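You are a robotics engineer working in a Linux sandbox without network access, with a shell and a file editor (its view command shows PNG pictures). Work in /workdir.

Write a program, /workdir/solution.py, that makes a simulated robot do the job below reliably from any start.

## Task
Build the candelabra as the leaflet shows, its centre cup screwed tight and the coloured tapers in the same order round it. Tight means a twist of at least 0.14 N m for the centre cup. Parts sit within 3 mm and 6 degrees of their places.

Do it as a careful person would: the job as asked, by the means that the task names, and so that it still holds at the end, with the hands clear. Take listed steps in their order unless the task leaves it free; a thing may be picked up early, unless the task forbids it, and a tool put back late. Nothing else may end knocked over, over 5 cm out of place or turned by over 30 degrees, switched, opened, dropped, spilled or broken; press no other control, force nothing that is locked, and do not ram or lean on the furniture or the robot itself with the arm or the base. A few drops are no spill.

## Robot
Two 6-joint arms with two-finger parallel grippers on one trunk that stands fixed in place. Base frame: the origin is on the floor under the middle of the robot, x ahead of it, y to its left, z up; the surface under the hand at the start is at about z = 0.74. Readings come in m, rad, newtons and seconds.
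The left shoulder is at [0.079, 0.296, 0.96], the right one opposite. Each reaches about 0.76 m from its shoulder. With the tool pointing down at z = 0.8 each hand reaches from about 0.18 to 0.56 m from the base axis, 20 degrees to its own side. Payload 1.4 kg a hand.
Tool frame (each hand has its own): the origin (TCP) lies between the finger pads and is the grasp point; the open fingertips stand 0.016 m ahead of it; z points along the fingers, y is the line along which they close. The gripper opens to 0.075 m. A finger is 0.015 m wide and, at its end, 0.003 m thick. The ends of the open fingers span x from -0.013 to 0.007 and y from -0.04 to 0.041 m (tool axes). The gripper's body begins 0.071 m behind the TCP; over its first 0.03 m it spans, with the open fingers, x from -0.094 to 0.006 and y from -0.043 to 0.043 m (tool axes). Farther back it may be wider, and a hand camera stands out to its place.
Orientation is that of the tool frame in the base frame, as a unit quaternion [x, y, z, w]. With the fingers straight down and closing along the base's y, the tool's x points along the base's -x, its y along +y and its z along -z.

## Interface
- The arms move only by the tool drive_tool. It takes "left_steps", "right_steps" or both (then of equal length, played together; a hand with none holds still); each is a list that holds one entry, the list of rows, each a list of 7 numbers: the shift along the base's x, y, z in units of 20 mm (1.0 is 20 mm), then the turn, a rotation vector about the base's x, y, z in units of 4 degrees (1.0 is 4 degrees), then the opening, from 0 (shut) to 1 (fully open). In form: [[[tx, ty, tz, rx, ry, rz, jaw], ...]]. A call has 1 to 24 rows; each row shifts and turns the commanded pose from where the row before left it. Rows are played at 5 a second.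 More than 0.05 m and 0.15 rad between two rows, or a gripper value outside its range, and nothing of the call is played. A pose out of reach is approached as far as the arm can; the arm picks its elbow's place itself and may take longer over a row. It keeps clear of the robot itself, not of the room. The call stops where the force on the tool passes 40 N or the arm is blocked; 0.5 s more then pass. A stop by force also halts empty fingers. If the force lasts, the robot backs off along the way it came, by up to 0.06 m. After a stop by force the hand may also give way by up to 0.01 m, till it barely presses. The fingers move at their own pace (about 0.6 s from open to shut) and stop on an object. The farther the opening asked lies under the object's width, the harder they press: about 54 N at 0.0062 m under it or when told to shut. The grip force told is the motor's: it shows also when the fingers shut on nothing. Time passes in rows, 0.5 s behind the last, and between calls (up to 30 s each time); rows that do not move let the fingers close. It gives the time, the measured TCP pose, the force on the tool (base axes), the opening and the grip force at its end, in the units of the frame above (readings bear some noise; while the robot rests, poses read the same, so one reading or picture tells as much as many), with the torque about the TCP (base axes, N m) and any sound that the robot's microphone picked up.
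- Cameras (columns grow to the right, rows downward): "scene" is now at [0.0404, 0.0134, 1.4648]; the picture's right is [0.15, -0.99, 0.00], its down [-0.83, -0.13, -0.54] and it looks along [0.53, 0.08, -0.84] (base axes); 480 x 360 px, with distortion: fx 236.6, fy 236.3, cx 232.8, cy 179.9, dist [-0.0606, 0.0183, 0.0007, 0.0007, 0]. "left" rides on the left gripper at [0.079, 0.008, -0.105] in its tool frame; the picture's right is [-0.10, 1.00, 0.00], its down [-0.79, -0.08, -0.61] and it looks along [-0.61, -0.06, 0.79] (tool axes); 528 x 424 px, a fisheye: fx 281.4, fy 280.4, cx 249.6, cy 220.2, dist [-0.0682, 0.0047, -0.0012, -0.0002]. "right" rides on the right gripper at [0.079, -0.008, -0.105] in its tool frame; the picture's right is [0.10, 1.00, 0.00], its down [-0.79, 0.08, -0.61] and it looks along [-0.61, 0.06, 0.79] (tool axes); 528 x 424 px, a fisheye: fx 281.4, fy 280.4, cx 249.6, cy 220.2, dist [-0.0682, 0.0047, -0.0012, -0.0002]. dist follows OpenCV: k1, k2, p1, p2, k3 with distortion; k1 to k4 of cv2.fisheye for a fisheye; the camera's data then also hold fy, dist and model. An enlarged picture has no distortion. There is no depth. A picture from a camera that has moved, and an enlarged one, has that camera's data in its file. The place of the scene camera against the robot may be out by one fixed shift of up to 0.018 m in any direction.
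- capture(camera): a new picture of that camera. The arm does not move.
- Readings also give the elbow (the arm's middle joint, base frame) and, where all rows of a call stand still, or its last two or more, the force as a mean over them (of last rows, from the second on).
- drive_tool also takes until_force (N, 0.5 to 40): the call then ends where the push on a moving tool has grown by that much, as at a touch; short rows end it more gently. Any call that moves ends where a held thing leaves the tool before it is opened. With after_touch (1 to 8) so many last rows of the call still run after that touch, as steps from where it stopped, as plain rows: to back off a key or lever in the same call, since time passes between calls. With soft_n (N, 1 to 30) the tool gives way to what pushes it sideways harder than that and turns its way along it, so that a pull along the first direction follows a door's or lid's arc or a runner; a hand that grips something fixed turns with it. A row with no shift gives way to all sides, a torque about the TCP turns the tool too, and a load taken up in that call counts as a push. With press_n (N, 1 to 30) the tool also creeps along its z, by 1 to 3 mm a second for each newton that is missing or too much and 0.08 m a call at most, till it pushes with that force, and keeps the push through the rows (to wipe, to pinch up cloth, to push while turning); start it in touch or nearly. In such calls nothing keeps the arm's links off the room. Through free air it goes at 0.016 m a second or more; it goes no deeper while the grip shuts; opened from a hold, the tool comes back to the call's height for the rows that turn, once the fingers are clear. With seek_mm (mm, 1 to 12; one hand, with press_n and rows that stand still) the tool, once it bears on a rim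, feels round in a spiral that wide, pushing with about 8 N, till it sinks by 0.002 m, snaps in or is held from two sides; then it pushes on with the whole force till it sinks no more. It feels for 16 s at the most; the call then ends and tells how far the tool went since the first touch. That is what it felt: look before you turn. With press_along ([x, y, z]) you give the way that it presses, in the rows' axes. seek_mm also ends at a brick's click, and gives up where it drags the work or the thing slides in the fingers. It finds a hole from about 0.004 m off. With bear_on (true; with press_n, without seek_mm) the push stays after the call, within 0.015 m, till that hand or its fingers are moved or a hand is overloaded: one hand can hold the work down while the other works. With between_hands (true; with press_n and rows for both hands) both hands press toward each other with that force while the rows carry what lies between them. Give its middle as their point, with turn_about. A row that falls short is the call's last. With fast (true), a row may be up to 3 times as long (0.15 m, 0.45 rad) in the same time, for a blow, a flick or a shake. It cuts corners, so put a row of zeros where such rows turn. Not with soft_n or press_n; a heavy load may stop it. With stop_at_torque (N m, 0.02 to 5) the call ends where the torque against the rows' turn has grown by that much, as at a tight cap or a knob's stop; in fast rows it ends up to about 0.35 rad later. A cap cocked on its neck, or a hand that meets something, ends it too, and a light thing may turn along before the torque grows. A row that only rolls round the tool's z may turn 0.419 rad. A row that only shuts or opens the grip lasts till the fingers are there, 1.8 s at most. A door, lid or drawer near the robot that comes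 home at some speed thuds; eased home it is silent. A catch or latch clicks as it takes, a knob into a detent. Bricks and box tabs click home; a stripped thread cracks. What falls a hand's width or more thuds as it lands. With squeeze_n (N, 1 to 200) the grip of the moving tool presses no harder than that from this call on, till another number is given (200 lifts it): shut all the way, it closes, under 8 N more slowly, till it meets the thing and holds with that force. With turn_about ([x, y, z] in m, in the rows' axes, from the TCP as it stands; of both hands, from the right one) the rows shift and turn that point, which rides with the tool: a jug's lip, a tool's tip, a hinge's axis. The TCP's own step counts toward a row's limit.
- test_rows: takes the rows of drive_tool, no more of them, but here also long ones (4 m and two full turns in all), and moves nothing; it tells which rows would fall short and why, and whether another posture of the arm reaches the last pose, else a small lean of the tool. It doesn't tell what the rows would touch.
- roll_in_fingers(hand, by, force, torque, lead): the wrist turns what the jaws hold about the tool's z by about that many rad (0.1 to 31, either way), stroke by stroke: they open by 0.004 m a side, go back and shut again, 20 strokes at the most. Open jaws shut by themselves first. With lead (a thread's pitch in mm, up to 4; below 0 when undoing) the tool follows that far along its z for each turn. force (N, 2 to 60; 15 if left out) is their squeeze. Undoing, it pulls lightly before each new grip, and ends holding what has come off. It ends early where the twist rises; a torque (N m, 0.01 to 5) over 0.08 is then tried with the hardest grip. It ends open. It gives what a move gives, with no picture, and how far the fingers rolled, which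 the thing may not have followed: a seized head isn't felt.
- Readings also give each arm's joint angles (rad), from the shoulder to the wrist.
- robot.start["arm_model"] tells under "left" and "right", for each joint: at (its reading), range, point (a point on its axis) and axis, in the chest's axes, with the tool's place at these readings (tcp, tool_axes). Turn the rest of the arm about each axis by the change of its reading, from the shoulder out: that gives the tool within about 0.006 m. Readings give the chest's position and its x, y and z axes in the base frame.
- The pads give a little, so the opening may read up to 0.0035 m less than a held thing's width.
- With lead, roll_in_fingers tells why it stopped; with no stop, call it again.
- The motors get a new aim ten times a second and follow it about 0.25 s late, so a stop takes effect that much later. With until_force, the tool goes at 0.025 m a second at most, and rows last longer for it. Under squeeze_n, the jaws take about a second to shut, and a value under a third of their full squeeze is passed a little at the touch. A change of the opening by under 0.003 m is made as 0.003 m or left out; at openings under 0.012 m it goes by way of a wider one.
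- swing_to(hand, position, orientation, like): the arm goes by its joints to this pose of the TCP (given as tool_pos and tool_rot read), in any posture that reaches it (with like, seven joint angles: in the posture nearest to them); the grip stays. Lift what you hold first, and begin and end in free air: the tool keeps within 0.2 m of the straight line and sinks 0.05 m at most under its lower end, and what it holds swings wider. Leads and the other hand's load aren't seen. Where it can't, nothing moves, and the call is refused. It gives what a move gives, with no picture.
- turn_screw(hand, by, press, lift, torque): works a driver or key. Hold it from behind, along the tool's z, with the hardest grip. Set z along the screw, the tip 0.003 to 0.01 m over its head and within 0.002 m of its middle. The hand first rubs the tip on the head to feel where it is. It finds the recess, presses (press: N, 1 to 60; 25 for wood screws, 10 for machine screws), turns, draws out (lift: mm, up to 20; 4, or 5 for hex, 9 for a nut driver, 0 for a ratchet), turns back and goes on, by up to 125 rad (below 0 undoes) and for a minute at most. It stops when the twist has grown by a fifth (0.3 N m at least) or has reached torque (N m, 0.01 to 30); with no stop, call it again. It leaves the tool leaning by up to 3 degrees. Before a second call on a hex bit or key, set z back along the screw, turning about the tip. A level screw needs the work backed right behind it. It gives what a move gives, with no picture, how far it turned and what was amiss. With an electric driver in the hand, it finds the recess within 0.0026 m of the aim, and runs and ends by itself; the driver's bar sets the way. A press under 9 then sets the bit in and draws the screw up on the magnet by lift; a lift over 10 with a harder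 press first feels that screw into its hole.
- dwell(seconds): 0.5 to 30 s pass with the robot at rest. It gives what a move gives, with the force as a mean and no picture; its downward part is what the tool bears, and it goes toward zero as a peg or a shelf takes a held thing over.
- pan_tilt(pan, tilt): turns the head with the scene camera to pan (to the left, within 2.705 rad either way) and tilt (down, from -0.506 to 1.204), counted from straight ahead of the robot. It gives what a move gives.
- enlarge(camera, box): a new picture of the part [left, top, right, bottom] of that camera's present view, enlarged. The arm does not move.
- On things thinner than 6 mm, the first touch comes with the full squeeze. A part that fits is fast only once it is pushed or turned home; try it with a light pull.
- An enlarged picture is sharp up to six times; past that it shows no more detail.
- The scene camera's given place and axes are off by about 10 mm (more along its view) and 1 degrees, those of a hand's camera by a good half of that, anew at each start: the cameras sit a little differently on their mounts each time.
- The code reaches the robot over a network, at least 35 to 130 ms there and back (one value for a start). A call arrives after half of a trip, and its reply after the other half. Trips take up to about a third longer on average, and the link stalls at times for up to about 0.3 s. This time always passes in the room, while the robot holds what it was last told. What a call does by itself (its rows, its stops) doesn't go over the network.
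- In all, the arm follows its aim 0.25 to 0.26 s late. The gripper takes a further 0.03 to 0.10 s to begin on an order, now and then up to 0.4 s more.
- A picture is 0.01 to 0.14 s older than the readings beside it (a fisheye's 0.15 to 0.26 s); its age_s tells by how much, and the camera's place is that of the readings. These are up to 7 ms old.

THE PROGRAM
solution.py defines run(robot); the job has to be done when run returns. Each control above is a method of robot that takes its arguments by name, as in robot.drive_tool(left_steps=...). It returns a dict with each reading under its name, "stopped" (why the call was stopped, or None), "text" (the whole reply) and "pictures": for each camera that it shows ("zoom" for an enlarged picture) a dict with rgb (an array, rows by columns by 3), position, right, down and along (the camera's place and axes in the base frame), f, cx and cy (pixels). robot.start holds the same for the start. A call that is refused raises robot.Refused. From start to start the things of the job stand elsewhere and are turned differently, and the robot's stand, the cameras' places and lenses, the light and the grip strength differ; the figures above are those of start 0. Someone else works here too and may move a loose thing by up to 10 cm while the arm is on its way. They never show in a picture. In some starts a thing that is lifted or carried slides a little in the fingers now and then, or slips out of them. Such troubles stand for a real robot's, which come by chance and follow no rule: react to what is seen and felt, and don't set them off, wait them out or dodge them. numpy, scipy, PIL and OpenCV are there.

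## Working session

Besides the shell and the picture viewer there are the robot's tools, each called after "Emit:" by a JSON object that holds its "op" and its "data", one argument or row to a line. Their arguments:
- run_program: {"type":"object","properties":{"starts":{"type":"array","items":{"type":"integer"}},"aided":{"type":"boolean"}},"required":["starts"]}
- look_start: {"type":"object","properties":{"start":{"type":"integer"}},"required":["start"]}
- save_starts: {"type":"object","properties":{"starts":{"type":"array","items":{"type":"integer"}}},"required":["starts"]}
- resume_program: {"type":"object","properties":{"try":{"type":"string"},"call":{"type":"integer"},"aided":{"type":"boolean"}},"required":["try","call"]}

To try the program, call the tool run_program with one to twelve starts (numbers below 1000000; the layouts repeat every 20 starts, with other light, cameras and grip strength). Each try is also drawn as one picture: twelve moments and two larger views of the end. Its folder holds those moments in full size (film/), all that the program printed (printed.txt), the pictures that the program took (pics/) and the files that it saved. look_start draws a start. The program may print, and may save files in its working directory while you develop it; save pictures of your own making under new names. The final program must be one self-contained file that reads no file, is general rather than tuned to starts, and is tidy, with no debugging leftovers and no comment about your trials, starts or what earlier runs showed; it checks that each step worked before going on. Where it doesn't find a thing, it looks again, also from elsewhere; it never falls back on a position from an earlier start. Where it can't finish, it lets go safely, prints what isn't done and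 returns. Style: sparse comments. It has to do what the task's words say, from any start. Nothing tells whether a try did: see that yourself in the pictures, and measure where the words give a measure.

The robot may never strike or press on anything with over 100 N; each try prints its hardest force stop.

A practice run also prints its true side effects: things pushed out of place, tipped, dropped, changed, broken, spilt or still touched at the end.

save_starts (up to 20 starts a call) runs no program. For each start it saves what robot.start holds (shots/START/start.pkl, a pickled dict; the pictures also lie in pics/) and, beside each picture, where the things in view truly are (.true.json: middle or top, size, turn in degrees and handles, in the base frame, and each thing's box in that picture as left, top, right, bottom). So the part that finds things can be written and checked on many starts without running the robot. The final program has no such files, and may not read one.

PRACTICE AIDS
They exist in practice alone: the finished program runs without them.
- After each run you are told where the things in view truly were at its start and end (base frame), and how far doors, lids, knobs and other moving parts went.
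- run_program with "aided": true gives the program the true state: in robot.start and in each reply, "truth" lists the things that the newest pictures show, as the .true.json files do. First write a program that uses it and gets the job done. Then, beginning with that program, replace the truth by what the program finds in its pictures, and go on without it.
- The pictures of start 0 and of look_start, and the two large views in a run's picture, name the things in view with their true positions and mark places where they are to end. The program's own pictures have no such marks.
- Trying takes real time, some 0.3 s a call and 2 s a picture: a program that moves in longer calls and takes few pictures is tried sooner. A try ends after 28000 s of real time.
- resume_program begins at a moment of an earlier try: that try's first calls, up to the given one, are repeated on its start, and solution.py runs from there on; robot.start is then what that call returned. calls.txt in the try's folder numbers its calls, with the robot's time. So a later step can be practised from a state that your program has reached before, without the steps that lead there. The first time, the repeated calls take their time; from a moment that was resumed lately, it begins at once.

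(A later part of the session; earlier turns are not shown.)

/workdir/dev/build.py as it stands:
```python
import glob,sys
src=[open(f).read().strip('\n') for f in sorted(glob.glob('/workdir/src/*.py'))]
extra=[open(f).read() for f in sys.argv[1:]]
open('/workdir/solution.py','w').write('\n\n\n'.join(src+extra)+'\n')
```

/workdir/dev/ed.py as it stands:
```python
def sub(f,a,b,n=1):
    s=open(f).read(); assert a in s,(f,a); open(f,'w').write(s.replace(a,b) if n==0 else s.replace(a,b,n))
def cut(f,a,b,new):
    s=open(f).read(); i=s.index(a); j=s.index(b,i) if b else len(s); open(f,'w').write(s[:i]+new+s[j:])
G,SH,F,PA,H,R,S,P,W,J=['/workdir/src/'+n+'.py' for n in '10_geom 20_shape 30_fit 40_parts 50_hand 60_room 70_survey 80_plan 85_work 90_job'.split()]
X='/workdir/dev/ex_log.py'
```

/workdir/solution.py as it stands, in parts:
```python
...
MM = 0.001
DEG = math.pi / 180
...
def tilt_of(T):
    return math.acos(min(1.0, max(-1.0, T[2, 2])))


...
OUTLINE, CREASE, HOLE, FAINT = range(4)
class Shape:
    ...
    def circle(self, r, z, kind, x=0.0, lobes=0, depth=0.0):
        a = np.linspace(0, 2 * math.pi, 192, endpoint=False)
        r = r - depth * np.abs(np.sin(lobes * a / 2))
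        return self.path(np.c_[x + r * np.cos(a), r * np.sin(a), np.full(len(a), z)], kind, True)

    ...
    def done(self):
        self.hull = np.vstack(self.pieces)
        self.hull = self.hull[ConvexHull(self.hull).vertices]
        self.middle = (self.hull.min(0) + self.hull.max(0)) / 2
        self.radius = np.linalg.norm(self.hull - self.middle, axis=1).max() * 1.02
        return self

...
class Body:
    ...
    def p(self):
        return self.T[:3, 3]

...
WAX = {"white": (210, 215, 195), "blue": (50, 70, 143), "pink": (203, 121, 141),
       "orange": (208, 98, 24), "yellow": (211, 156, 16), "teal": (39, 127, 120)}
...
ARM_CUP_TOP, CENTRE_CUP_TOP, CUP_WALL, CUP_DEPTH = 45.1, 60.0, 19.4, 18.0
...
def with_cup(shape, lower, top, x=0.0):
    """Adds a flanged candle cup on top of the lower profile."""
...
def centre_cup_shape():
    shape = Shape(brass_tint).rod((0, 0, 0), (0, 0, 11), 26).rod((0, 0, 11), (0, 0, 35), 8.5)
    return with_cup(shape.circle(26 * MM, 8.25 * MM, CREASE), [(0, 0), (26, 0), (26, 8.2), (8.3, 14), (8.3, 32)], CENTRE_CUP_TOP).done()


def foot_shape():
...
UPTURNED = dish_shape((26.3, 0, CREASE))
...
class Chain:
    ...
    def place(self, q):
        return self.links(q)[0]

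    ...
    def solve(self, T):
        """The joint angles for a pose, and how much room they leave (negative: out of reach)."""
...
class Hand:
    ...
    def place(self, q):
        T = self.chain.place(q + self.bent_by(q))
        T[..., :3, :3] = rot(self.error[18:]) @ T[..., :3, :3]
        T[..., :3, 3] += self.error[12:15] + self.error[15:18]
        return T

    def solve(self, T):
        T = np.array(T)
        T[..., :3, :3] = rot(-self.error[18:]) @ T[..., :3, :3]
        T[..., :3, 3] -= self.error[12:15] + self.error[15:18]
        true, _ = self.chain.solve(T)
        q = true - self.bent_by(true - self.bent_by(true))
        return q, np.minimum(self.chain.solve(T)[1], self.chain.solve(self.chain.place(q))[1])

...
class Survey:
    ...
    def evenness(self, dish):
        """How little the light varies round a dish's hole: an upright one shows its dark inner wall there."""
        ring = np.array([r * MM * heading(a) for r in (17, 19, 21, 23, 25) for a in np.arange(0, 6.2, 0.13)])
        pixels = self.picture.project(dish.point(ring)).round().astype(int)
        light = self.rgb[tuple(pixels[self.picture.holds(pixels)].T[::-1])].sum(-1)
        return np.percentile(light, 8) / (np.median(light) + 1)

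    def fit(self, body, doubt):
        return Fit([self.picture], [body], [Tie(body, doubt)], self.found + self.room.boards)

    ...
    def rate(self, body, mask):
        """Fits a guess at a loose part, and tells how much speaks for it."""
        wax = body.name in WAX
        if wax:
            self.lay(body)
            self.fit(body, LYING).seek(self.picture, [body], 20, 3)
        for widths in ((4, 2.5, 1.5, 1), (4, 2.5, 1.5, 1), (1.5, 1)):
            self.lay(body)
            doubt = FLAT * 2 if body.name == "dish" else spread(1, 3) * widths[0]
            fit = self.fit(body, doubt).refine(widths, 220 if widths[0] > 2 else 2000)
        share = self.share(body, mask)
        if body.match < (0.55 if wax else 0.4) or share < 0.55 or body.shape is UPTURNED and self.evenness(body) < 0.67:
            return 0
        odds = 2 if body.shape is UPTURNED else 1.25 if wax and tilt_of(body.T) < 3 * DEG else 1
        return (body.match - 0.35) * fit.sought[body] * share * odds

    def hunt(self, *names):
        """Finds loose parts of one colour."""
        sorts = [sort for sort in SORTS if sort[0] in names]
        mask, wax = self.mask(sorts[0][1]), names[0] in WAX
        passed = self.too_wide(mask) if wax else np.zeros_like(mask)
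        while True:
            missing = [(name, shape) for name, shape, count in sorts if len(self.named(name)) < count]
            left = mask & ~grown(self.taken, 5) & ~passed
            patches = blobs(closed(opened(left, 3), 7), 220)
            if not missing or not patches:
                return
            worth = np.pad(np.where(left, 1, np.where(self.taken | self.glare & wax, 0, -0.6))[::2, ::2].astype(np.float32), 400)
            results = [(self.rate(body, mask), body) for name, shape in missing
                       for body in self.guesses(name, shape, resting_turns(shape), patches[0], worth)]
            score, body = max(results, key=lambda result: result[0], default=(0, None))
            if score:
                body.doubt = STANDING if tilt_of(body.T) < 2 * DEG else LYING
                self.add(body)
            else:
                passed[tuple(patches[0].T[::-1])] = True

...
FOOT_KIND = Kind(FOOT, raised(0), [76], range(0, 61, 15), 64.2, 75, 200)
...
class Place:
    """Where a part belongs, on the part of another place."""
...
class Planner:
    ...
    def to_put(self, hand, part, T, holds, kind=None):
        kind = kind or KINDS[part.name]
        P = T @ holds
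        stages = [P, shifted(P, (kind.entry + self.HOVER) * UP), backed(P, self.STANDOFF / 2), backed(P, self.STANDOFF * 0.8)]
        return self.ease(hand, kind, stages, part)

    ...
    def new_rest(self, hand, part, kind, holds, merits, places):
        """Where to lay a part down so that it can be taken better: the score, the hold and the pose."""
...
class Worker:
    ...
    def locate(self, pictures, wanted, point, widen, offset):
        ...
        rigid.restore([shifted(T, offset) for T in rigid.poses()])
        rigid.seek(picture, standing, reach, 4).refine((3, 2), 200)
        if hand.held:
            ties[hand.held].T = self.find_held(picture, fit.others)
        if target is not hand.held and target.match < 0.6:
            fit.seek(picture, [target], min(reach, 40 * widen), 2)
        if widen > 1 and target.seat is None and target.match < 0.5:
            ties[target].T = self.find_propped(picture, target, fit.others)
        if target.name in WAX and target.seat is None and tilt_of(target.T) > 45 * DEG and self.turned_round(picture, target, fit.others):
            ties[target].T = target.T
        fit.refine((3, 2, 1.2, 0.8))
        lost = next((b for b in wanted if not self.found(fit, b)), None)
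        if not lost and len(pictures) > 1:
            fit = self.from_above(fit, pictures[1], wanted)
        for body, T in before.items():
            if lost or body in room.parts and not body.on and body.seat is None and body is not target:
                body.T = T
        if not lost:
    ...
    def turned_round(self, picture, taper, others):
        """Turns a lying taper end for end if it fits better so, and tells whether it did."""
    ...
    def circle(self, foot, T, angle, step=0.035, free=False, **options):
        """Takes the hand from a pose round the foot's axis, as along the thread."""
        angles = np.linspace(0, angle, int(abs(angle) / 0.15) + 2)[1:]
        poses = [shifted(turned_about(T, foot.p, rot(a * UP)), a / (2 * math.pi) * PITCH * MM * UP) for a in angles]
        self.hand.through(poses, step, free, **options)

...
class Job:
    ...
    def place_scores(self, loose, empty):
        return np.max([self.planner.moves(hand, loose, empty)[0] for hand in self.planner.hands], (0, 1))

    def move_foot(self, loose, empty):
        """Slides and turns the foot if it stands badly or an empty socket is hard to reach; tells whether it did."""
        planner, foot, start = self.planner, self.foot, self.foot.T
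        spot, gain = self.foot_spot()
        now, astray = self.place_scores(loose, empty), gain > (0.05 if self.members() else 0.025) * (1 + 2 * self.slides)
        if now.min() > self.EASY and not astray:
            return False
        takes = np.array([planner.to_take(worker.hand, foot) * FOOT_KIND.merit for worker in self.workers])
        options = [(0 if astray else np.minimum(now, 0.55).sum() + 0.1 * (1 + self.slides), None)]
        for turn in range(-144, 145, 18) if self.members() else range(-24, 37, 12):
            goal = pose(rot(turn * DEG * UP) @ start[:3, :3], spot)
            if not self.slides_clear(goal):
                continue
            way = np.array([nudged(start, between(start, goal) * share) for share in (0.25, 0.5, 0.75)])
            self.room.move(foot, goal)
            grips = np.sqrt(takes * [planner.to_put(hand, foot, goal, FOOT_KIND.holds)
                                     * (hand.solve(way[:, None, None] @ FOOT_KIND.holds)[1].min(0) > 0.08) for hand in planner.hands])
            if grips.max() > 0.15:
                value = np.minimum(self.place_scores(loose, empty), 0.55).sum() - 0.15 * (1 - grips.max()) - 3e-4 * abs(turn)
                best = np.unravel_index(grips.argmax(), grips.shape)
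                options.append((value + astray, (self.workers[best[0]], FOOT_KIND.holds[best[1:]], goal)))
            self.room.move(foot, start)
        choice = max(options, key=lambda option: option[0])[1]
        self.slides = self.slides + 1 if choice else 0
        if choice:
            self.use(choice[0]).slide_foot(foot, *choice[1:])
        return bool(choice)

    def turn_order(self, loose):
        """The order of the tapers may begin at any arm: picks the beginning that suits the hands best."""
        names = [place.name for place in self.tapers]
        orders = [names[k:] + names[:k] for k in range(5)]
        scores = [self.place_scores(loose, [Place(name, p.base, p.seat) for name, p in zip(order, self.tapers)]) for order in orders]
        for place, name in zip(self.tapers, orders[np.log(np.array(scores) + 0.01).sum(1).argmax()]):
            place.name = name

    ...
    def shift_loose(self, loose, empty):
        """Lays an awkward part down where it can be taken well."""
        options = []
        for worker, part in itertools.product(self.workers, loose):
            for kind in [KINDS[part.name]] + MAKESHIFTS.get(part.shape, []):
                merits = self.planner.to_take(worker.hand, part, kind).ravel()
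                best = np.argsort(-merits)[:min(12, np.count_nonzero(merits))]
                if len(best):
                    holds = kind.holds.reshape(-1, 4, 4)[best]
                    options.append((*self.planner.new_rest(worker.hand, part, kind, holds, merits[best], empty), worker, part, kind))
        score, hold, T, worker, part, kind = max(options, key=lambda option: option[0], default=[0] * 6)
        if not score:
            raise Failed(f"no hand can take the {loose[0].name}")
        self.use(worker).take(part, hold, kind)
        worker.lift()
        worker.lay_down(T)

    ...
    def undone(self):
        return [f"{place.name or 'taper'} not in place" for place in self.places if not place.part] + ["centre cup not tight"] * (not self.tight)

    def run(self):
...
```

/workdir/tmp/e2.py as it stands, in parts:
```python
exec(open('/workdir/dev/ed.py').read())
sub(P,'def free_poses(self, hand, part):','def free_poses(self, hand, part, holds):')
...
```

```bash
cd /workdir; cat > tmp/e1.py <<'E'
exec(open('/workdir/dev/ed.py').read())
sub(PA,'''    return with_cup(shape.circle(26 * MM, 8.25 * MM, CREASE), [(0, 0), (26, 0), (26, 8.2), (8.3, 14), (8.3, 32)], CENTRE_CUP_TOP).done()
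''','''    shape.circle(26 * MM, 8.25 * MM, CREASE)
    return with_cup(shape, [(0, 0), (26, 0), (26, 8.2), (8.3, 14), (8.3, 32)], CENTRE_CUP_TOP).done()
''')
sub(W,'''        if target.name in WAX and target.seat is None and tilt_of(target.T) > 45 * DEG and self.turned_round(picture, target, fit.others):
''','''        lying = target.name in WAX and target.seat is None and tilt_of(target.T) > 45 * DEG
        if lying and self.turned_round(picture, target, fit.others):
''')
sub(J,'''            grips = np.sqrt(takes * [planner.to_put(hand, foot, goal, FOOT_KIND.holds)
                                     * (hand.solve(way[:, None, None] @ FOOT_KIND.holds)[1].min(0) > 0.08) for hand in planner.hands])
''','''            reached = [hand.solve(way[:, None, None] @ FOOT_KIND.holds)[1].min(0) > 0.08 for hand in planner.hands]
            grips = np.sqrt(takes * reached * [planner.to_put(hand, foot, goal, FOOT_KIND.holds) for hand in planner.hands])
''')
sub(J,'''        scores = [self.place_scores(loose, [Place(name, p.base, p.seat) for name, p in zip(order, self.tapers)]) for order in orders]
''','''        scores = [self.place_scores(loose, [Place(name, p.base, p.seat) for name, p in zip(order, self.tapers)])
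                  for order in orders]
''')
sub(J,'''                    options.append((*self.planner.new_rest(worker.hand, part, kind, holds, merits[best], empty), worker, part, kind))
''','''                    rest = self.planner.new_rest(worker.hand, part, kind, holds, merits[best], empty)
                    options.append((*rest, worker, part, kind))
''')
sub(J,'''        return [f"{place.name or 'taper'} not in place" for place in self.places if not place.part] + ["centre cup not tight"] * (not self.tight)
''','''        missing = [f"{place.name or 'taper'} not in place" for place in self.places if not place.part]
        return missing + ["centre cup not tight"] * (not self.tight)
''')
sub(S,'np.where(self.taken | self.glare & wax, 0, -0.6))[::2, ::2].astype(np.float32), 400)','np.where(unsure, 0, -0.6))[::2, ::2].astype(np.float32), 400)')
sub(S,'            worth = np.pad(','            unsure = self.taken | (self.glare & wax)\n            worth = np.pad(')
sub(S,'or body.shape is UPTURNED and self.evenness(body) < 0.67:','or (body.shape is UPTURNED and self.evenness(body) < 0.67):')
sub(S,'''        odds = 2 if''','''        # An upturned dish shows fewer edges, and a standing taper has much the same outline as a lying one.
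        odds = 2 if''')
E
python3 tmp/e1.py; python3 dev/smoke.py 14 2>&1 | tail -1 | cut -c1-250 & python3 dev/smoke.py 7 2>&1 | tail -1| cut -c1-250; wait; python3 dev/build.py; cp solution.py tmp/solution_final2.py; rm -rf tmp/src_final2; cp -r src tmp/src_final2; wc -l solution.py; tail -3 solution.py
```

```text
FileNotFoundError: [Errno 2] No such file or directory: '/workdir/runs/007_start7/survey.pkl'
14 114s sim 867 calls 467 [0.3899 0.06  ] F24 La2:10 F18 La1:8 La5:9 La2:10 * ~* ~F-18 La4:7 Lc3:10 Rd3:4 Rd4:5 Rd3:8 Rd3:8 Rd2:10 Rd0:10 Rw3:10 Rt6:9 Ry4:9 Rb3:10 Ro3:10 Rp3:10  ['The candelabra is built.'] [3.8 4.  1.6] 
2574 solution.py

def run(robot):
    Job(robot).run()
```

Emit:
{"op": "run_program", "data": {
  "starts": [100,102,103,104,107,109,111,112,114,116,118,119]
}}

```text
start 100: the program ran to its end; ended at 2123 s after 1212 calls; force stops 0; side effects: none; picture: runs/030_start100/film.png
truly, at the start (base frame, m): candelabra foot middle [0.446, 0.162, 0.794], turned 50.0 degrees; candelabra arm middle [0.351, 0.454, 0.78], turned 98.0 degrees; candelabra arm middle [0.402, 0.462, 0.78], turned 98.0 degrees; candelabra arm middle [0.454, 0.469, 0.78], turned 98.0 degrees; candelabra arm middle [0.505, 0.477, 0.78], turned 98.0 degrees; candelabra arm middle [0.557, 0.484, 0.78], turned 98.0 degrees; drip dish middle [0.34, -0.047, 0.754], turned 91.0 degrees; blue taper middle [0.56, -0.165, 0.807], turned -90.0 degrees; drip dish middle [0.326, -0.139, 0.754], turned -1.0 degrees; teal taper middle [0.5, -0.097, 0.807], turned -90.0 degrees; drip dish middle [0.505, -0.298, 0.752], turned 149.0 degrees; yellow taper middle [0.56, -0.233, 0.807], turned -90.0 degrees; drip dish middle [0.447, -0.03, 0.752], turned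 -70.0 degrees; orange taper middle [0.5, -0.233, 0.807], turned -90.0 degrees; drip dish middle [0.425, -0.165, 0.754], turned -90.0 degrees; pink taper middle [0.56, -0.097, 0.807], turned -90.0 degrees
truly, at the end (base frame, m): candelabra foot middle [0.355, 0.155, 0.794], turned 50.0 degrees; candelabra arm middle [0.301, 0.201, 0.839], turned 140.0 degrees; candelabra arm middle [0.372, 0.086, 0.839], turned -76.0 degrees; candelabra arm middle [0.295, 0.118, 0.839], turned -148.0 degrees; candelabra arm middle [0.382, 0.222, 0.839], turned 68.0 degrees; candelabra arm middle [0.426, 0.151, 0.839], turned -4.0 degrees; drip dish middle [0.463, 0.148, 0.858], turned 86.0 degrees; blue taper middle [0.466, 0.148, 0.909], turned -33.0 degrees; drip dish middle [0.263, 0.098, 0.858], turned 107.0 degrees; teal taper middle [0.396, 0.258, 0.909], turned -127.0 degrees; drip dish middle [0.355, 0.156, 0.887], turned 129.0 degrees; yellow taper middle [0.271, 0.226, 0.909], turned -84.0 degrees; drip dish middle [0.395, 0.257, 0.858], turned 165.0 degrees; orange taper middle [0.261, 0.098, 0.909], turned -17.0 degrees; drip dish middle [0.272, 0.226, 0.858], turned -1.0 degrees; pink taper middle [0.383, 0.049, 0.909], turned -76.0 degrees
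Trouble: the foot is not where it was expected.
Trouble: the arm is not where it was expected.
Trouble: no orange was found.
Trouble: no orange was found.
Trouble: no orange was found.
Trouble: no orange was found.
Trouble: no orange was found.
Trouble: no orange was found.
Trouble: no orange was found.
Trouble: no orange was found.
Trouble: no orange was found.
Trouble: no orange was found.
Trouble: no orange was found.
Trouble: no orange was found.
Trouble: no orange was found.
Not done: orange not in place

start 102: the program ran to its end; ended at 1398 s after 976 calls; force stops 0; side effects: none; picture: runs/030_start102/film.png
truly, at the start (base frame, m): candelabra foot middle [0.497, 0.048, 0.794], turned 27.0 degrees; candelabra arm middle [0.366, 0.442, 0.78], turned 90.0 degrees; candelabra arm middle [0.417, 0.443, 0.78], turned 90.0 degrees; candelabra arm middle [0.47, 0.443, 0.78], turned 90.0 degrees; candelabra arm middle [0.521, 0.443, 0.78], turned 90.0 degrees; candelabra arm middle [0.626, 0.385, 0.759], turned 100.0 degrees; drip dish middle [0.398, -0.119, 0.754], turned 98.0 degrees; blue taper middle [0.61, -0.22, 0.807], turned -91.0 degrees; drip dish middle [0.377, -0.244, 0.754], turned -50.0 degrees; teal taper middle [0.551, -0.151, 0.807], turned -91.0 degrees; drip dish middle [0.389, -0.35, 0.752], turned 20.0 degrees; yellow taper middle [0.608, -0.288, 0.807], turned -91.0 degrees; drip dish middle [0.477, -0.132, 0.754], turned -91.0 degrees; orange taper middle [0.548, -0.287, 0.807], turned -91.0 degrees; drip dish middle [0.475, -0.217, 0.754], turned -91.0 degrees; pink taper middle [0.611, -0.152, 0.807], turned -91.0 degrees
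truly, at the end (base frame, m): candelabra foot middle [0.41, 0.068, 0.794], turned 41.0 degrees; candelabra arm middle [0.344, 0.04, 0.839], turned -157.0 degrees; candelabra arm middle [0.363, 0.122, 0.839], turned 131.0 degrees; candelabra arm middle [0.447, 0.129, 0.839], turned 59.0 degrees; candelabra arm middle [0.479, 0.052, 0.839], turned -13.0 degrees; candelabra arm middle [0.416, -0.003, 0.839], turned -85.0 degrees; drip dish middle [0.467, 0.16, 0.858], turned -10.0 degrees; blue taper middle [0.518, 0.043, 0.909], turned -44.0 degrees; drip dish middle [0.31, 0.026, 0.858], turned -12.0 degrees; teal taper middle [0.467, 0.162, 0.909], turned -76.0 degrees; drip dish middle [0.339, 0.151, 0.858], turned 147.0 degrees; yellow taper middle [0.338, 0.151, 0.909], turned -34.0 degrees; drip dish middle [0.515, 0.044, 0.858], turned -77.0 degrees; orange taper middle [0.308, 0.025, 0.909], turned -38.0 degrees; drip dish middle [0.419, -0.04, 0.858], turned -12.0 degrees; pink taper middle [0.419, -0.042, 0.909], turned -101.0 degrees
Trouble: the left arm was stopped: stopped in row 9 (left hand): the held thing left the tool; the commanded pose is now the measured one.
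Trouble: the arm does not go in.
Trouble: the arm does not go in.
Trouble: the right arm was stopped: stopped in row 7 (right hand): the held thing left the tool; the commanded pose is now the measured one.
Trouble: the dish is not where it was expected.
The candelabra is built.

start 103: the program ran to its end; ended at 1208 s after 662 calls; force stops 0; side effects: none; picture: runs/030_start103/film.png
truly, at the start (base frame, m): candelabra foot middle [0.516, 0.082, 0.794], turned -45.0 degrees; candelabra arm middle [0.341, 0.357, 0.78], turned 90.0 degrees; candelabra arm middle [0.393, 0.357, 0.78], turned 90.0 degrees; candelabra arm middle [0.445, 0.357, 0.78], turned 90.0 degrees; candelabra arm middle [0.497, 0.357, 0.78], turned 90.0 degrees; candelabra arm middle [0.603, 0.405, 0.765], turned -83.0 degrees; drip dish middle [0.341, -0.136, 0.754], turned -5.0 degrees; blue taper middle [0.558, -0.276, 0.807], turned -93.0 degrees; drip dish middle [0.338, -0.263, 0.754], turned -93.0 degrees; teal taper middle [0.502, -0.205, 0.807], turned -93.0 degrees; drip dish middle [0.333, -0.348, 0.754], turned -93.0 degrees; yellow taper middle [0.554, -0.344, 0.807], turned -93.0 degrees; drip dish middle [0.428, -0.183, 0.754], turned -93.0 degrees; orange taper middle [0.494, -0.34, 0.807], turned -93.0 degrees; drip dish middle [0.423, -0.268, 0.754], turned -93.0 degrees; pink taper middle [0.562, -0.208, 0.807], turned -93.0 degrees
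truly, at the end (base frame, m): candelabra foot middle [0.362, 0.061, 0.794], turned -42.0 degrees; candelabra arm middle [0.41, 0.114, 0.839], turned 48.0 degrees; candelabra arm middle [0.355, -0.01, 0.839], turned -96.0 degrees; candelabra arm middle [0.427, 0.033, 0.839], turned -24.0 degrees; candelabra arm middle [0.326, 0.123, 0.839], turned 120.0 degrees; candelabra arm middle [0.293, 0.046, 0.839], turned -168.0 degrees; drip dish middle [0.309, -0.055, 0.746], turned -4.0 degrees; blue taper middle [0.558, -0.276, 0.807], turned -93.0 degrees; drip dish middle [0.255, 0.037, 0.858], turned -126.0 degrees; teal taper middle [0.502, -0.205, 0.807], turned -93.0 degrees; drip dish middle [0.352, -0.047, 0.858], turned -143.0 degrees; yellow taper middle [0.554, -0.344, 0.807], turned -93.0 degrees; drip dish middle [0.361, 0.062, 0.887], turned -61.0 degrees; orange taper middle [0.494, -0.34, 0.807], turned -93.0 degrees; drip dish middle [0.307, 0.155, 0.858], turned 24.0 degrees; pink taper middle [0.562, -0.208, 0.807], turned -93.0 degrees
Trouble: the dish is not where it was expected.
Trouble: the left arm was stopped: out of reach.
Trouble: the left arm was stopped: out of reach.
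Trouble: the left arm was stopped: out of reach.
Trouble: the left arm was stopped: out of reach.
Trouble: the left arm was stopped: out of reach.
Trouble: the left arm was stopped: out of reach.
Trouble: the left arm was stopped: out of reach.
Trouble: the left arm was stopped: out of reach.
Trouble: the left arm was stopped: out of reach.
Trouble: the left arm was stopped: out of reach.
Trouble: the left arm was stopped: out of reach.
Trouble: the left arm was stopped: out of reach.
Trouble: the left arm was stopped: out of reach.
Trouble: the left arm was stopped: out of reach.
Not done: dish not in place, white not in place, yellow not in place, orange not in place, pink not in place, blue not in place, teal not in place

start 104: the program ran to its end; ended at 1376 s after 944 calls; force stops 0; side effects: none; picture: runs/030_start104/film.png
truly, at the start (base frame, m): candelabra foot middle [0.501, 0.056, 0.794], turned -163.0 degrees; candelabra arm middle [0.593, 0.494, 0.765], turned 2.0 degrees; candelabra arm middle [0.443, 0.407, 0.78], turned 90.0 degrees; candelabra arm middle [0.495, 0.407, 0.78], turned 90.0 degrees; candelabra arm middle [0.547, 0.407, 0.78], turned 90.0 degrees; candelabra arm middle [0.599, 0.407, 0.78], turned 90.0 degrees; drip dish middle [0.389, -0.082, 0.753], turned 178.0 degrees; blue taper middle [0.61, -0.215, 0.807], turned -90.0 degrees; drip dish middle [0.376, -0.185, 0.754], turned -15.0 degrees; teal taper middle [0.55, -0.147, 0.807], turned -90.0 degrees; drip dish middle [0.491, -0.347, 0.753], turned 3.0 degrees; yellow taper middle [0.61, -0.283, 0.807], turned -90.0 degrees; drip dish middle [0.487, -0.138, 0.754], turned 39.0 degrees; orange taper middle [0.55, -0.283, 0.807], turned -90.0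 degrees; drip dish middle [0.471, -0.266, 0.754], turned -66.0 degrees; pink taper middle [0.61, -0.147, 0.807], turned -90.0 degrees
truly, at the end (base frame, m): candelabra foot middle [0.397, 0.14, 0.794], turned 99.0 degrees; candelabra arm middle [0.326, 0.129, 0.839], turned -171.0 degrees; candelabra arm middle [0.447, 0.191, 0.839], turned 45.0 degrees; candelabra arm middle [0.364, 0.204, 0.839], turned 117.0 degrees; candelabra arm middle [0.386, 0.07, 0.839], turned -99.0 degrees; candelabra arm middle [0.46, 0.109, 0.839], turned -27.0 degrees; drip dish middle [0.38, 0.032, 0.858], turned 94.0 degrees; blue taper middle [0.495, 0.091, 0.909], turned -41.0 degrees; drip dish middle [0.474, 0.218, 0.858], turned 29.0 degrees; teal taper middle [0.474, 0.218, 0.909], turned -90.0 degrees; drip dish middle [0.494, 0.092, 0.858], turned 131.0 degrees; yellow taper middle [0.346, 0.238, 0.909], turned -141.0 degrees; drip dish middle [0.288, 0.122, 0.858], turned 133.0 degrees; orange taper middle [0.288, 0.122, 0.909], turned -21.0 degrees; drip dish middle [0.397, 0.14, 0.887], turned -17.0 degrees; pink taper middle [0.38, 0.031, 0.909], turned -85.0 degrees
Trouble: the left hand can't reach there.
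Trouble: the right arm was stopped: stopped in row 6 (right hand): the held thing left the tool; the commanded pose is now the measured one.
Trouble: the right hand can't reach there.
The candelabra is built.

start 107: the program ran to its end; ended at 1160 s after 792 calls; force stops 0; side effects: none; picture: runs/030_start107/film.png
truly, at the start (base frame, m): candelabra foot middle [0.49, 0.117, 0.794], turned 33.0 degrees; candelabra arm middle [0.278, 0.438, 0.753], turned 71.0 degrees; candelabra arm middle [0.418, 0.438, 0.78], turned 100.0 degrees; candelabra arm middle [0.469, 0.447, 0.78], turned 100.0 degrees; candelabra arm middle [0.521, 0.456, 0.78], turned 100.0 degrees; candelabra arm middle [0.572, 0.465, 0.78], turned 100.0 degrees; drip dish middle [0.333, -0.083, 0.753], turned 152.0 degrees; blue taper middle [0.558, -0.22, 0.807], turned -92.0 degrees; drip dish middle [0.34, -0.181, 0.754], turned -94.0 degrees; teal taper middle [0.5, -0.15, 0.807], turned -92.0 degrees; drip dish middle [0.547, -0.348, 0.754], turned 73.0 degrees; yellow taper middle [0.555, -0.288, 0.807], turned -92.0 degrees; drip dish middle [0.47, -0.094, 0.754], turned 172.0 degrees; orange taper middle [0.495, -0.286, 0.807], turned -92.0 degrees; drip dish middle [0.423, -0.215, 0.754], turned -92.0 degrees; pink taper middle [0.56, -0.152, 0.807], turned -92.0 degrees
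truly, at the end (base frame, m): candelabra foot middle [0.364, 0.108, 0.794], turned 13.0 degrees; candelabra arm middle [0.293, 0.114, 0.839], turned 175.0 degrees; candelabra arm middle [0.418, 0.061, 0.839], turned -41.0 degrees; candelabra arm middle [0.424, 0.145, 0.839], turned 31.0 degrees; candelabra arm middle [0.336, 0.042, 0.839], turned -113.0 degrees; candelabra arm middle [0.347, 0.177, 0.839], turned 103.0 degrees; drip dish middle [0.338, 0.213, 0.858], turned 16.0 degrees; blue taper middle [0.447, 0.036, 0.909], turned -56.0 degrees; drip dish middle [0.255, 0.118, 0.858], turned 23.0 degrees; teal taper middle [0.458, 0.166, 0.909], turned -14.0 degrees; drip dish middle [0.322, 0.008, 0.858], turned 126.0 degrees; yellow taper middle [0.338, 0.215, 0.909], turned -106.0 degrees; drip dish middle [0.457, 0.165, 0.858], turned -164.0 degrees; orange taper middle [0.253, 0.117, 0.909], turned -3.0 degrees; drip dish middle [0.364, 0.108, 0.887], turned -14.0 degrees; pink taper middle [0.321, 0.006, 0.909], turned -83.0 degrees
The candelabra is built.

start 109: the program ran to its end; ended at 1133 s after 788 calls; force stops 0; side effects: none; picture: runs/030_start109/film.png
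truly, at the start (base frame, m): candelabra foot middle [0.442, 0.15, 0.794], turned 177.0 degrees; candelabra arm middle [0.357, 0.332, 0.759], turned 93.0 degrees; candelabra arm middle [0.386, 0.481, 0.78], turned 97.0 degrees; candelabra arm middle [0.437, 0.487, 0.78], turned 97.0 degrees; candelabra arm middle [0.489, 0.493, 0.78], turned 97.0 degrees; candelabra arm middle [0.541, 0.499, 0.78], turned 97.0 degrees; drip dish middle [0.34, -0.08, 0.754], turned -90.0 degrees; blue taper middle [0.56, -0.165, 0.807], turned -90.0 degrees; drip dish middle [0.34, -0.165, 0.754], turned -90.0 degrees; teal taper middle [0.5, -0.097, 0.807], turned -90.0 degrees; drip dish middle [0.33, -0.272, 0.754], turned -121.0 degrees; yellow taper middle [0.56, -0.233, 0.807], turned -90.0 degrees; drip dish middle [0.431, -0.052, 0.754], turned -178.0 degrees; orange taper middle [0.5, -0.233, 0.807], turned -90.0 degrees; drip dish middle [0.425, -0.165, 0.754], turned -90.0 degrees; pink taper middle [0.56, -0.097, 0.807], turned -90.0 degrees
truly, at the end (base frame, m): candelabra foot middle [0.36, 0.137, 0.794], turned -171.0 degrees; candelabra arm middle [0.393, 0.2, 0.839], turned 63.0 degrees; candelabra arm middle [0.297, 0.104, 0.839], turned -153.0 degrees; candelabra arm middle [0.372, 0.066, 0.839], turned -81.0 degrees; candelabra arm middle [0.31, 0.187, 0.839], turned 135.0 degrees; candelabra arm middle [0.431, 0.126, 0.839], turned -9.0 degrees; drip dish middle [0.468, 0.12, 0.858], turned -85.0 degrees; blue taper middle [0.469, 0.12, 0.909], turned -39.0 degrees; drip dish middle [0.41, 0.233, 0.858], turned -25.0 degrees; teal taper middle [0.41, 0.235, 0.909], turned -148.0 degrees; drip dish middle [0.378, 0.03, 0.858], turned -145.0 degrees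; yellow taper middle [0.282, 0.215, 0.909], turned -15.0 degrees; drip dish middle [0.263, 0.087, 0.858], turned -115.0 degrees; orange taper middle [0.263, 0.085, 0.909], turned -17.0 degrees; drip dish middle [0.283, 0.214, 0.858], turned -9.0 degrees; pink taper middle [0.378, 0.028, 0.909], turned -81.0 degrees
Trouble: the dish is not where it was expected.
The candelabra is built.

start 111: the program ran to its end; ended at 1147 s after 777 calls; force stops 0; side effects: none; picture: runs/030_start111/film.png
truly, at the start (base frame, m): candelabra foot middle [0.514, 0.079, 0.794], turned 34.0 degrees; candelabra arm middle [0.4, 0.48, 0.78], turned 74.0 degrees; candelabra arm middle [0.45, 0.466, 0.78], turned 74.0 degrees; candelabra arm middle [0.5, 0.451, 0.78], turned 74.0 degrees; candelabra arm middle [0.55, 0.436, 0.78], turned 74.0 degrees; candelabra arm middle [0.6, 0.422, 0.78], turned 74.0 degrees; drip dish middle [0.385, -0.105, 0.754], turned -64.0 degrees; blue taper middle [0.605, -0.218, 0.807], turned -92.0 degrees; drip dish middle [0.386, -0.21, 0.754], turned -92.0 degrees; teal taper middle [0.548, -0.148, 0.807], turned -92.0 degrees; drip dish middle [0.419, -0.343, 0.753], turned 31.0 degrees; yellow taper middle [0.603, -0.286, 0.807], turned -92.0 degrees; drip dish middle [0.474, -0.128, 0.754], turned -92.0 degrees; orange taper middle [0.543, -0.284, 0.807], turned -92.0 degrees; drip dish middle [0.462, -0.204, 0.754], turned 72.0 degrees; pink taper middle [0.608, -0.15, 0.807], turned -92.0 degrees
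truly, at the end (base frame, m): candelabra foot middle [0.41, 0.088, 0.794], turned 34.0 degrees; candelabra arm middle [0.37, 0.147, 0.839], turned 124.0 degrees; candelabra arm middle [0.408, 0.017, 0.839], turned -91.0 degrees; candelabra arm middle [0.342, 0.068, 0.839], turned -163.0 degrees; candelabra arm middle [0.454, 0.145, 0.839], turned 52.0 degrees; candelabra arm middle [0.477, 0.064, 0.839], turned -20.0 degrees; drip dish middle [0.478, 0.174, 0.858], turned -42.0 degrees; blue taper middle [0.514, 0.051, 0.909], turned -50.0 degrees; drip dish middle [0.306, 0.057, 0.858], turned -29.0 degrees; teal taper middle [0.477, 0.175, 0.909], turned -143.0 degrees; drip dish middle [0.513, 0.052, 0.858], turned 166.0 degrees; yellow taper middle [0.348, 0.179, 0.909], turned -40.0 degrees; drip dish middle [0.348, 0.178, 0.858], turned -30.0 degrees; orange taper middle [0.304, 0.057, 0.909], turned -26.0 degrees; drip dish middle [0.409, 0.088, 0.887], turned 128.0 degrees; pink taper middle [0.408, -0.022, 0.909], turned -92.0 degrees
Trouble: the arm does not go in.
The candelabra is built.

start 112: the program ran to its end; ended at 1112 s after 824 calls; force stops 0; side effects: none; picture: runs/030_start112/film.png
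truly, at the start (base frame, m): candelabra foot middle [0.483, -0.031, 0.794], turned -76.0 degrees; candelabra arm middle [0.321, 0.357, 0.753], turned -44.0 degrees; candelabra arm middle [0.471, 0.359, 0.78], turned 89.0 degrees; candelabra arm middle [0.523, 0.358, 0.78], turned 89.0 degrees; candelabra arm middle [0.575, 0.356, 0.78], turned 89.0 degrees; candelabra arm middle [0.627, 0.355, 0.78], turned 89.0 degrees; drip dish middle [0.383, -0.184, 0.753], turned 39.0 degrees; blue taper middle [0.61, -0.315, 0.807], turned -90.0 degrees; drip dish middle [0.39, -0.315, 0.754], turned -90.0 degrees; teal taper middle [0.55, -0.247, 0.807], turned -90.0 degrees; drip dish middle [0.393, -0.421, 0.754], turned 55.0 degrees; yellow taper middle [0.61, -0.383, 0.807], turned -90.0 degrees; drip dish middle [0.542, -0.181, 0.752], turned 166.0 degrees; orange taper middle [0.55, -0.383, 0.807], turned -90.0 degrees; drip dish middle [0.475, -0.315, 0.754], turned -90.0 degrees; pink taper middle [0.61, -0.247, 0.807], turned -90.0 degrees
truly, at the end (base frame, m): candelabra foot middle [0.406, 0.047, 0.794], turned -76.0 degrees; candelabra arm middle [0.361, -0.008, 0.839], turned -130.0 degrees; candelabra arm middle [0.444, -0.014, 0.839], turned -58.0 degrees; candelabra arm middle [0.411, 0.118, 0.839], turned 86.0 degrees; candelabra arm middle [0.475, 0.064, 0.839], turned 14.0 degrees; candelabra arm middle [0.34, 0.073, 0.839], turned 158.0 degrees; drip dish middle [0.512, 0.074, 0.858], turned 54.0 degrees; blue taper middle [0.304, 0.088, 0.909], turned -36.0 degrees; drip dish middle [0.305, 0.088, 0.858], turned -6.0 degrees; teal taper middle [0.336, -0.039, 0.909], turned -86.0 degrees; drip dish middle [0.413, 0.155, 0.858], turned 67.0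 degrees; yellow taper middle [0.465, -0.047, 0.909], turned -88.0 degrees; drip dish middle [0.464, -0.045, 0.858], turned 107.0 degrees; orange taper middle [0.513, 0.074, 0.909], turned -30.0 degrees; drip dish middle [0.336, -0.037, 0.858], turned -70.0 degrees; pink taper middle [0.413, 0.157, 0.909], turned -47.0 degrees
Trouble: the left arm was stopped: stopped in row 6 (left hand): the held thing left the tool; the commanded pose is now the measured one.
Trouble: the right arm was stopped: stopped in row 5 (right hand): the held thing left the tool; the commanded pose is now the measured one.
Trouble: the dish is not where it was expected.
The candelabra is built.

start 114: the program ran to its end; ended at 1466 s after 1073 calls; force stops 0; side effects: none; picture: runs/030_start114/film.png
truly, at the start (base frame, m): candelabra foot middle [0.506, 0.02, 0.794], turned 127.0 degrees; candelabra arm middle [0.357, 0.354, 0.759], turned -26.0 degrees; candelabra arm middle [0.435, 0.354, 0.78], turned 85.0 degrees; candelabra arm middle [0.487, 0.35, 0.78], turned 85.0 degrees; candelabra arm middle [0.538, 0.345, 0.78], turned 85.0 degrees; candelabra arm middle [0.671, 0.319, 0.753], turned -116.0 degrees; drip dish middle [0.378, -0.257, 0.754], turned -88.0 degrees; blue taper middle [0.601, -0.333, 0.807], turned -88.0 degrees; drip dish middle [0.381, -0.342, 0.754], turned -88.0 degrees; teal taper middle [0.538, -0.267, 0.807], turned -88.0 degrees; drip dish middle [0.385, -0.427, 0.754], turned -88.0 degrees; yellow taper middle [0.604, -0.401, 0.807], turned -88.0 degrees; drip dish middle [0.511, -0.203, 0.752], turned -146.0 degrees; orange taper middle [0.544, -0.403, 0.807], turned -88.0 degrees; drip dish middle [0.466, -0.338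, 0.754], turned -88.0 degrees; pink taper middle [0.598, -0.265, 0.807], turned -88.0 degrees
truly, at the end (base frame, m): candelabra foot middle [0.37, 0.027, 0.794], turned -61.0 degrees; candelabra arm middle [0.299, 0.036, 0.839], turned 173.0 degrees; candelabra arm middle [0.432, 0.062, 0.839], turned 29.0 degrees; candelabra arm middle [0.356, 0.097, 0.839], turned 101.0 degrees; candelabra arm middle [0.34, -0.038, 0.839], turned -115.0 degrees; candelabra arm middle [0.422, -0.021, 0.839], turned -43.0 degrees; drip dish middle [0.466, 0.08, 0.858], turned -105.0 degrees; blue taper middle [0.466, 0.081, 0.909], turned -32.0 degrees; drip dish middle [0.37, 0.026, 0.887], turned -10.0 degrees; teal taper middle [0.349, 0.136, 0.909], turned -62.0 degrees; drip dish middle [0.261, 0.04, 0.858], turned -48.0 degrees; yellow taper middle [0.26, 0.041, 0.909], turned -7.0 degrees; drip dish middle [0.326, -0.072, 0.858], turned 141.0 degrees; orange taper middle [0.325, -0.074, 0.909], turned -9.0 degrees; drip dish middle [0.45, -0.046, 0.858], turned -35.0 degrees; pink taper middle [0.451, -0.047, 0.909], turned -88.0 degrees
Trouble: the arm does not go in.
Trouble: the arm does not go in.
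Trouble: the right arm was stopped: stopped in row 4 (right hand): the held thing left the tool; the commanded pose is now the measured one.
Trouble: the right arm was stopped: stopped in row 5 (right hand): the held thing left the tool; the commanded pose is now the measured one.
Trouble: the arm is not where it was expected.
The candelabra is built.

start 116: the program ran to its end; ended at 1217 s after 864 calls; force stops 0; side effects: none; picture: runs/030_start116/film.png
truly, at the start (base frame, m): candelabra foot middle [0.491, 0.184, 0.794], turned 61.0 degrees; candelabra arm middle [0.384, 0.364, 0.758], turned -110.0 degrees; candelabra arm middle [0.443, 0.507, 0.78], turned 90.0 degrees; candelabra arm middle [0.495, 0.507, 0.78], turned 90.0 degrees; candelabra arm middle [0.547, 0.507, 0.78], turned 90.0 degrees; candelabra arm middle [0.661, 0.53, 0.765], turned 99.0 degrees; drip dish middle [0.39, -0.03, 0.754], turned -90.0 degrees; blue taper middle [0.61, -0.115, 0.807], turned -90.0 degrees; drip dish middle [0.39, -0.115, 0.754], turned -90.0 degrees; teal taper middle [0.55, -0.047, 0.807], turned -90.0 degrees; drip dish middle [0.575, -0.247, 0.753], turned -165.0 degrees; yellow taper middle [0.61, -0.183, 0.807], turned -90.0 degrees; drip dish middle [0.475, -0.03, 0.754], turned -90.0 degrees; orange taper middle [0.55, -0.183, 0.807], turned -90.0 degrees; drip dish middle [0.475, -0.115, 0.754], turned -90.0 degrees; pink taper middle [0.61, -0.047, 0.807], turned -90.0 degrees
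truly, at the end (base frame, m): candelabra foot middle [0.4, 0.179, 0.794], turned -16.0 degrees; candelabra arm middle [0.344, 0.135, 0.839], turned -142.0 degrees; candelabra arm middle [0.421, 0.247, 0.839], turned 74.0 degrees; candelabra arm middle [0.424, 0.112, 0.839], turned -70.0 degrees; candelabra arm middle [0.471, 0.18, 0.839], turned 2.0 degrees; candelabra arm middle [0.341, 0.219, 0.839], turned 146.0 degrees; drip dish middle [0.431, 0.283, 0.858], turned 149.0 degrees; blue taper middle [0.51, 0.182, 0.909], turned -44.0 degrees; drip dish middle [0.51, 0.181, 0.858], turned -89.0 degrees; teal taper middle [0.432, 0.285, 0.909], turned -137.0 degrees; drip dish middle [0.437, 0.076, 0.858], turned 158.0 degrees; yellow taper middle [0.309, 0.241, 0.909], turned -19.0 degrees; drip dish middle [0.4, 0.178, 0.887], turned -116.0 degrees; orange taper middle [0.314, 0.11, 0.909], turned -36.0 degrees; drip dish middle [0.311, 0.24, 0.858], turned -111.0 degrees; pink taper middle [0.437, 0.075, 0.909], turned -70.0 degrees
Trouble: the arm does not go in.
Trouble: the left hand can't reach there.
Trouble: the left arm was stopped: stopped in row 6 (left hand): the held thing left the tool; the commanded pose is now the measured one.
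The candelabra is built.

start 118: the program ran to its end; ended at 1318 s after 919 calls; force stops 0; side effects: none; picture: runs/030_start118/film.png
truly, at the start (base frame, m): candelabra foot middle [0.561, -0.061, 0.794], turned 135.0 degrees; candelabra arm middle [0.388, 0.378, 0.78], turned 73.0 degrees; candelabra arm middle [0.438, 0.363, 0.78], turned 73.0 degrees; candelabra arm middle [0.488, 0.348, 0.78], turned 73.0 degrees; candelabra arm middle [0.537, 0.334, 0.78], turned 73.0 degrees; candelabra arm middle [0.587, 0.319, 0.78], turned 73.0 degrees; drip dish middle [0.392, -0.196, 0.754], turned 7.0 degrees; blue taper middle [0.61, -0.315, 0.807], turned -90.0 degrees; drip dish middle [0.39, -0.315, 0.754], turned -90.0 degrees; teal taper middle [0.55, -0.247, 0.807], turned -90.0 degrees; drip dish middle [0.39, -0.4, 0.754], turned -90.0 degrees; yellow taper middle [0.61, -0.383, 0.807], turned -90.0 degrees; drip dish middle [0.475, -0.23, 0.754], turned -90.0 degrees; orange taper middle [0.55, -0.383, 0.807], turned -90.0 degrees; drip dish middle [0.482, -0.321, 0.754], turned 118.0 degrees; pink taper middle [0.61, -0.247, 0.807], turned -90.0 degrees
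truly, at the end (base frame, m): candelabra foot middle [0.406, 0.074, 0.794], turned 97.0 degrees; candelabra arm middle [0.393, 0.004, 0.839], turned -100.0 degrees; candelabra arm middle [0.335, 0.065, 0.839], turned -173.0 degrees; candelabra arm middle [0.457, 0.123, 0.839], turned 43.0 degrees; candelabra arm middle [0.375, 0.139, 0.839], turned 115.0 degrees; candelabra arm middle [0.468, 0.04, 0.839], turned -28.0 degrees; drip dish middle [0.386, -0.033, 0.858], turned -172.0 degrees; blue taper middle [0.503, 0.022, 0.909], turned -59.0 degrees; drip dish middle [0.297, 0.06, 0.858], turned 18.0 degrees; teal taper middle [0.486, 0.15, 0.909], turned -126.0 degrees; drip dish middle [0.406, 0.075, 0.887], turned -20.0 degrees; yellow taper middle [0.358, 0.173, 0.909], turned -34.0 degrees; drip dish middle [0.502, 0.022, 0.858], turned -37.0 degrees; orange taper middle [0.296, 0.06, 0.909], turned -24.0 degrees; drip dish middle [0.359, 0.172, 0.858], turned -165.0 degrees; pink taper middle [0.386, -0.034, 0.909], turned -86.0 degrees
Trouble: the foot is not where it was expected.
Trouble: the right arm was stopped: stopped in row 11 (right hand): the held thing left the tool; the commanded pose is now the measured one.
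Trouble: no hand can take the dish.
Trouble: no hand can take the dish.
Trouble: no hand can take the dish.
Trouble: no hand can take the dish.
Trouble: no hand can take the dish.
Trouble: no hand can take the dish.
Trouble: no hand can take the dish.
Trouble: the teal can't be put in as it is held.
The candelabra is built.

start 119: the program ran to its end; ended at 1039 s after 775 calls; force stops 0; side effects: none; picture: runs/030_start119/film.png
truly, at the start (base frame, m): candelabra foot middle [0.494, 0.128, 0.794], turned 172.0 degrees; candelabra arm middle [0.35, 0.525, 0.765], turned 64.0 degrees; candelabra arm middle [0.461, 0.472, 0.78], turned 92.0 degrees; candelabra arm middle [0.513, 0.474, 0.78], turned 92.0 degrees; candelabra arm middle [0.565, 0.476, 0.78], turned 92.0 degrees; candelabra arm middle [0.617, 0.478, 0.78], turned 92.0 degrees; drip dish middle [0.385, -0.162, 0.754], turned -94.0 degrees; blue taper middle [0.61, -0.165, 0.807], turned -90.0 degrees; drip dish middle [0.592, -0.299, 0.752], turned 39.0 degrees; teal taper middle [0.55, -0.097, 0.807], turned -90.0 degrees; drip dish middle [0.393, -0.278, 0.754], turned 46.0 degrees; yellow taper middle [0.61, -0.233, 0.807], turned -90.0 degrees; drip dish middle [0.475, -0.08, 0.754], turned -90.0 degrees; orange taper middle [0.55, -0.233, 0.807], turned -90.0 degrees; drip dish middle [0.475, -0.165, 0.754], turned -90.0 degrees; pink taper middle [0.61, -0.097, 0.807], turned -90.0 degrees
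truly, at the end (base frame, m): candelabra foot middle [0.403, 0.104, 0.794], turned 132.0 degrees; candelabra arm middle [0.35, 0.056, 0.839], turned -138.0 degrees; candelabra arm middle [0.474, 0.111, 0.839], turned 6.0 degrees; candelabra arm middle [0.418, 0.173, 0.839], turned 78.0 degrees; candelabra arm middle [0.341, 0.139, 0.839], turned 150.0 degrees; candelabra arm middle [0.432, 0.039, 0.839], turned -66.0 degrees; drip dish middle [0.321, 0.031, 0.858], turned -152.0 degrees; blue taper middle [0.512, 0.115, 0.909], turned -9.0 degrees; drip dish middle [0.403, 0.104, 0.887], turned 10.0 degrees; teal taper middle [0.426, 0.211, 0.909], turned -57.0 degrees; drip dish middle [0.447, 0.005, 0.858], turned 83.0 degrees; yellow taper middle [0.308, 0.159, 0.909], turned -30.0 degrees; drip dish middle [0.308, 0.159, 0.858], turned -56.0 degrees; orange taper middle [0.321, 0.03, 0.909], turned -33.0 degrees; drip dish middle [0.511, 0.115, 0.858], turned -142.0 degrees; pink taper middle [0.448, 0.003, 0.909], turned -97.0 degrees
Trouble: the dish is not where it was expected.
The candelabra is built.
```

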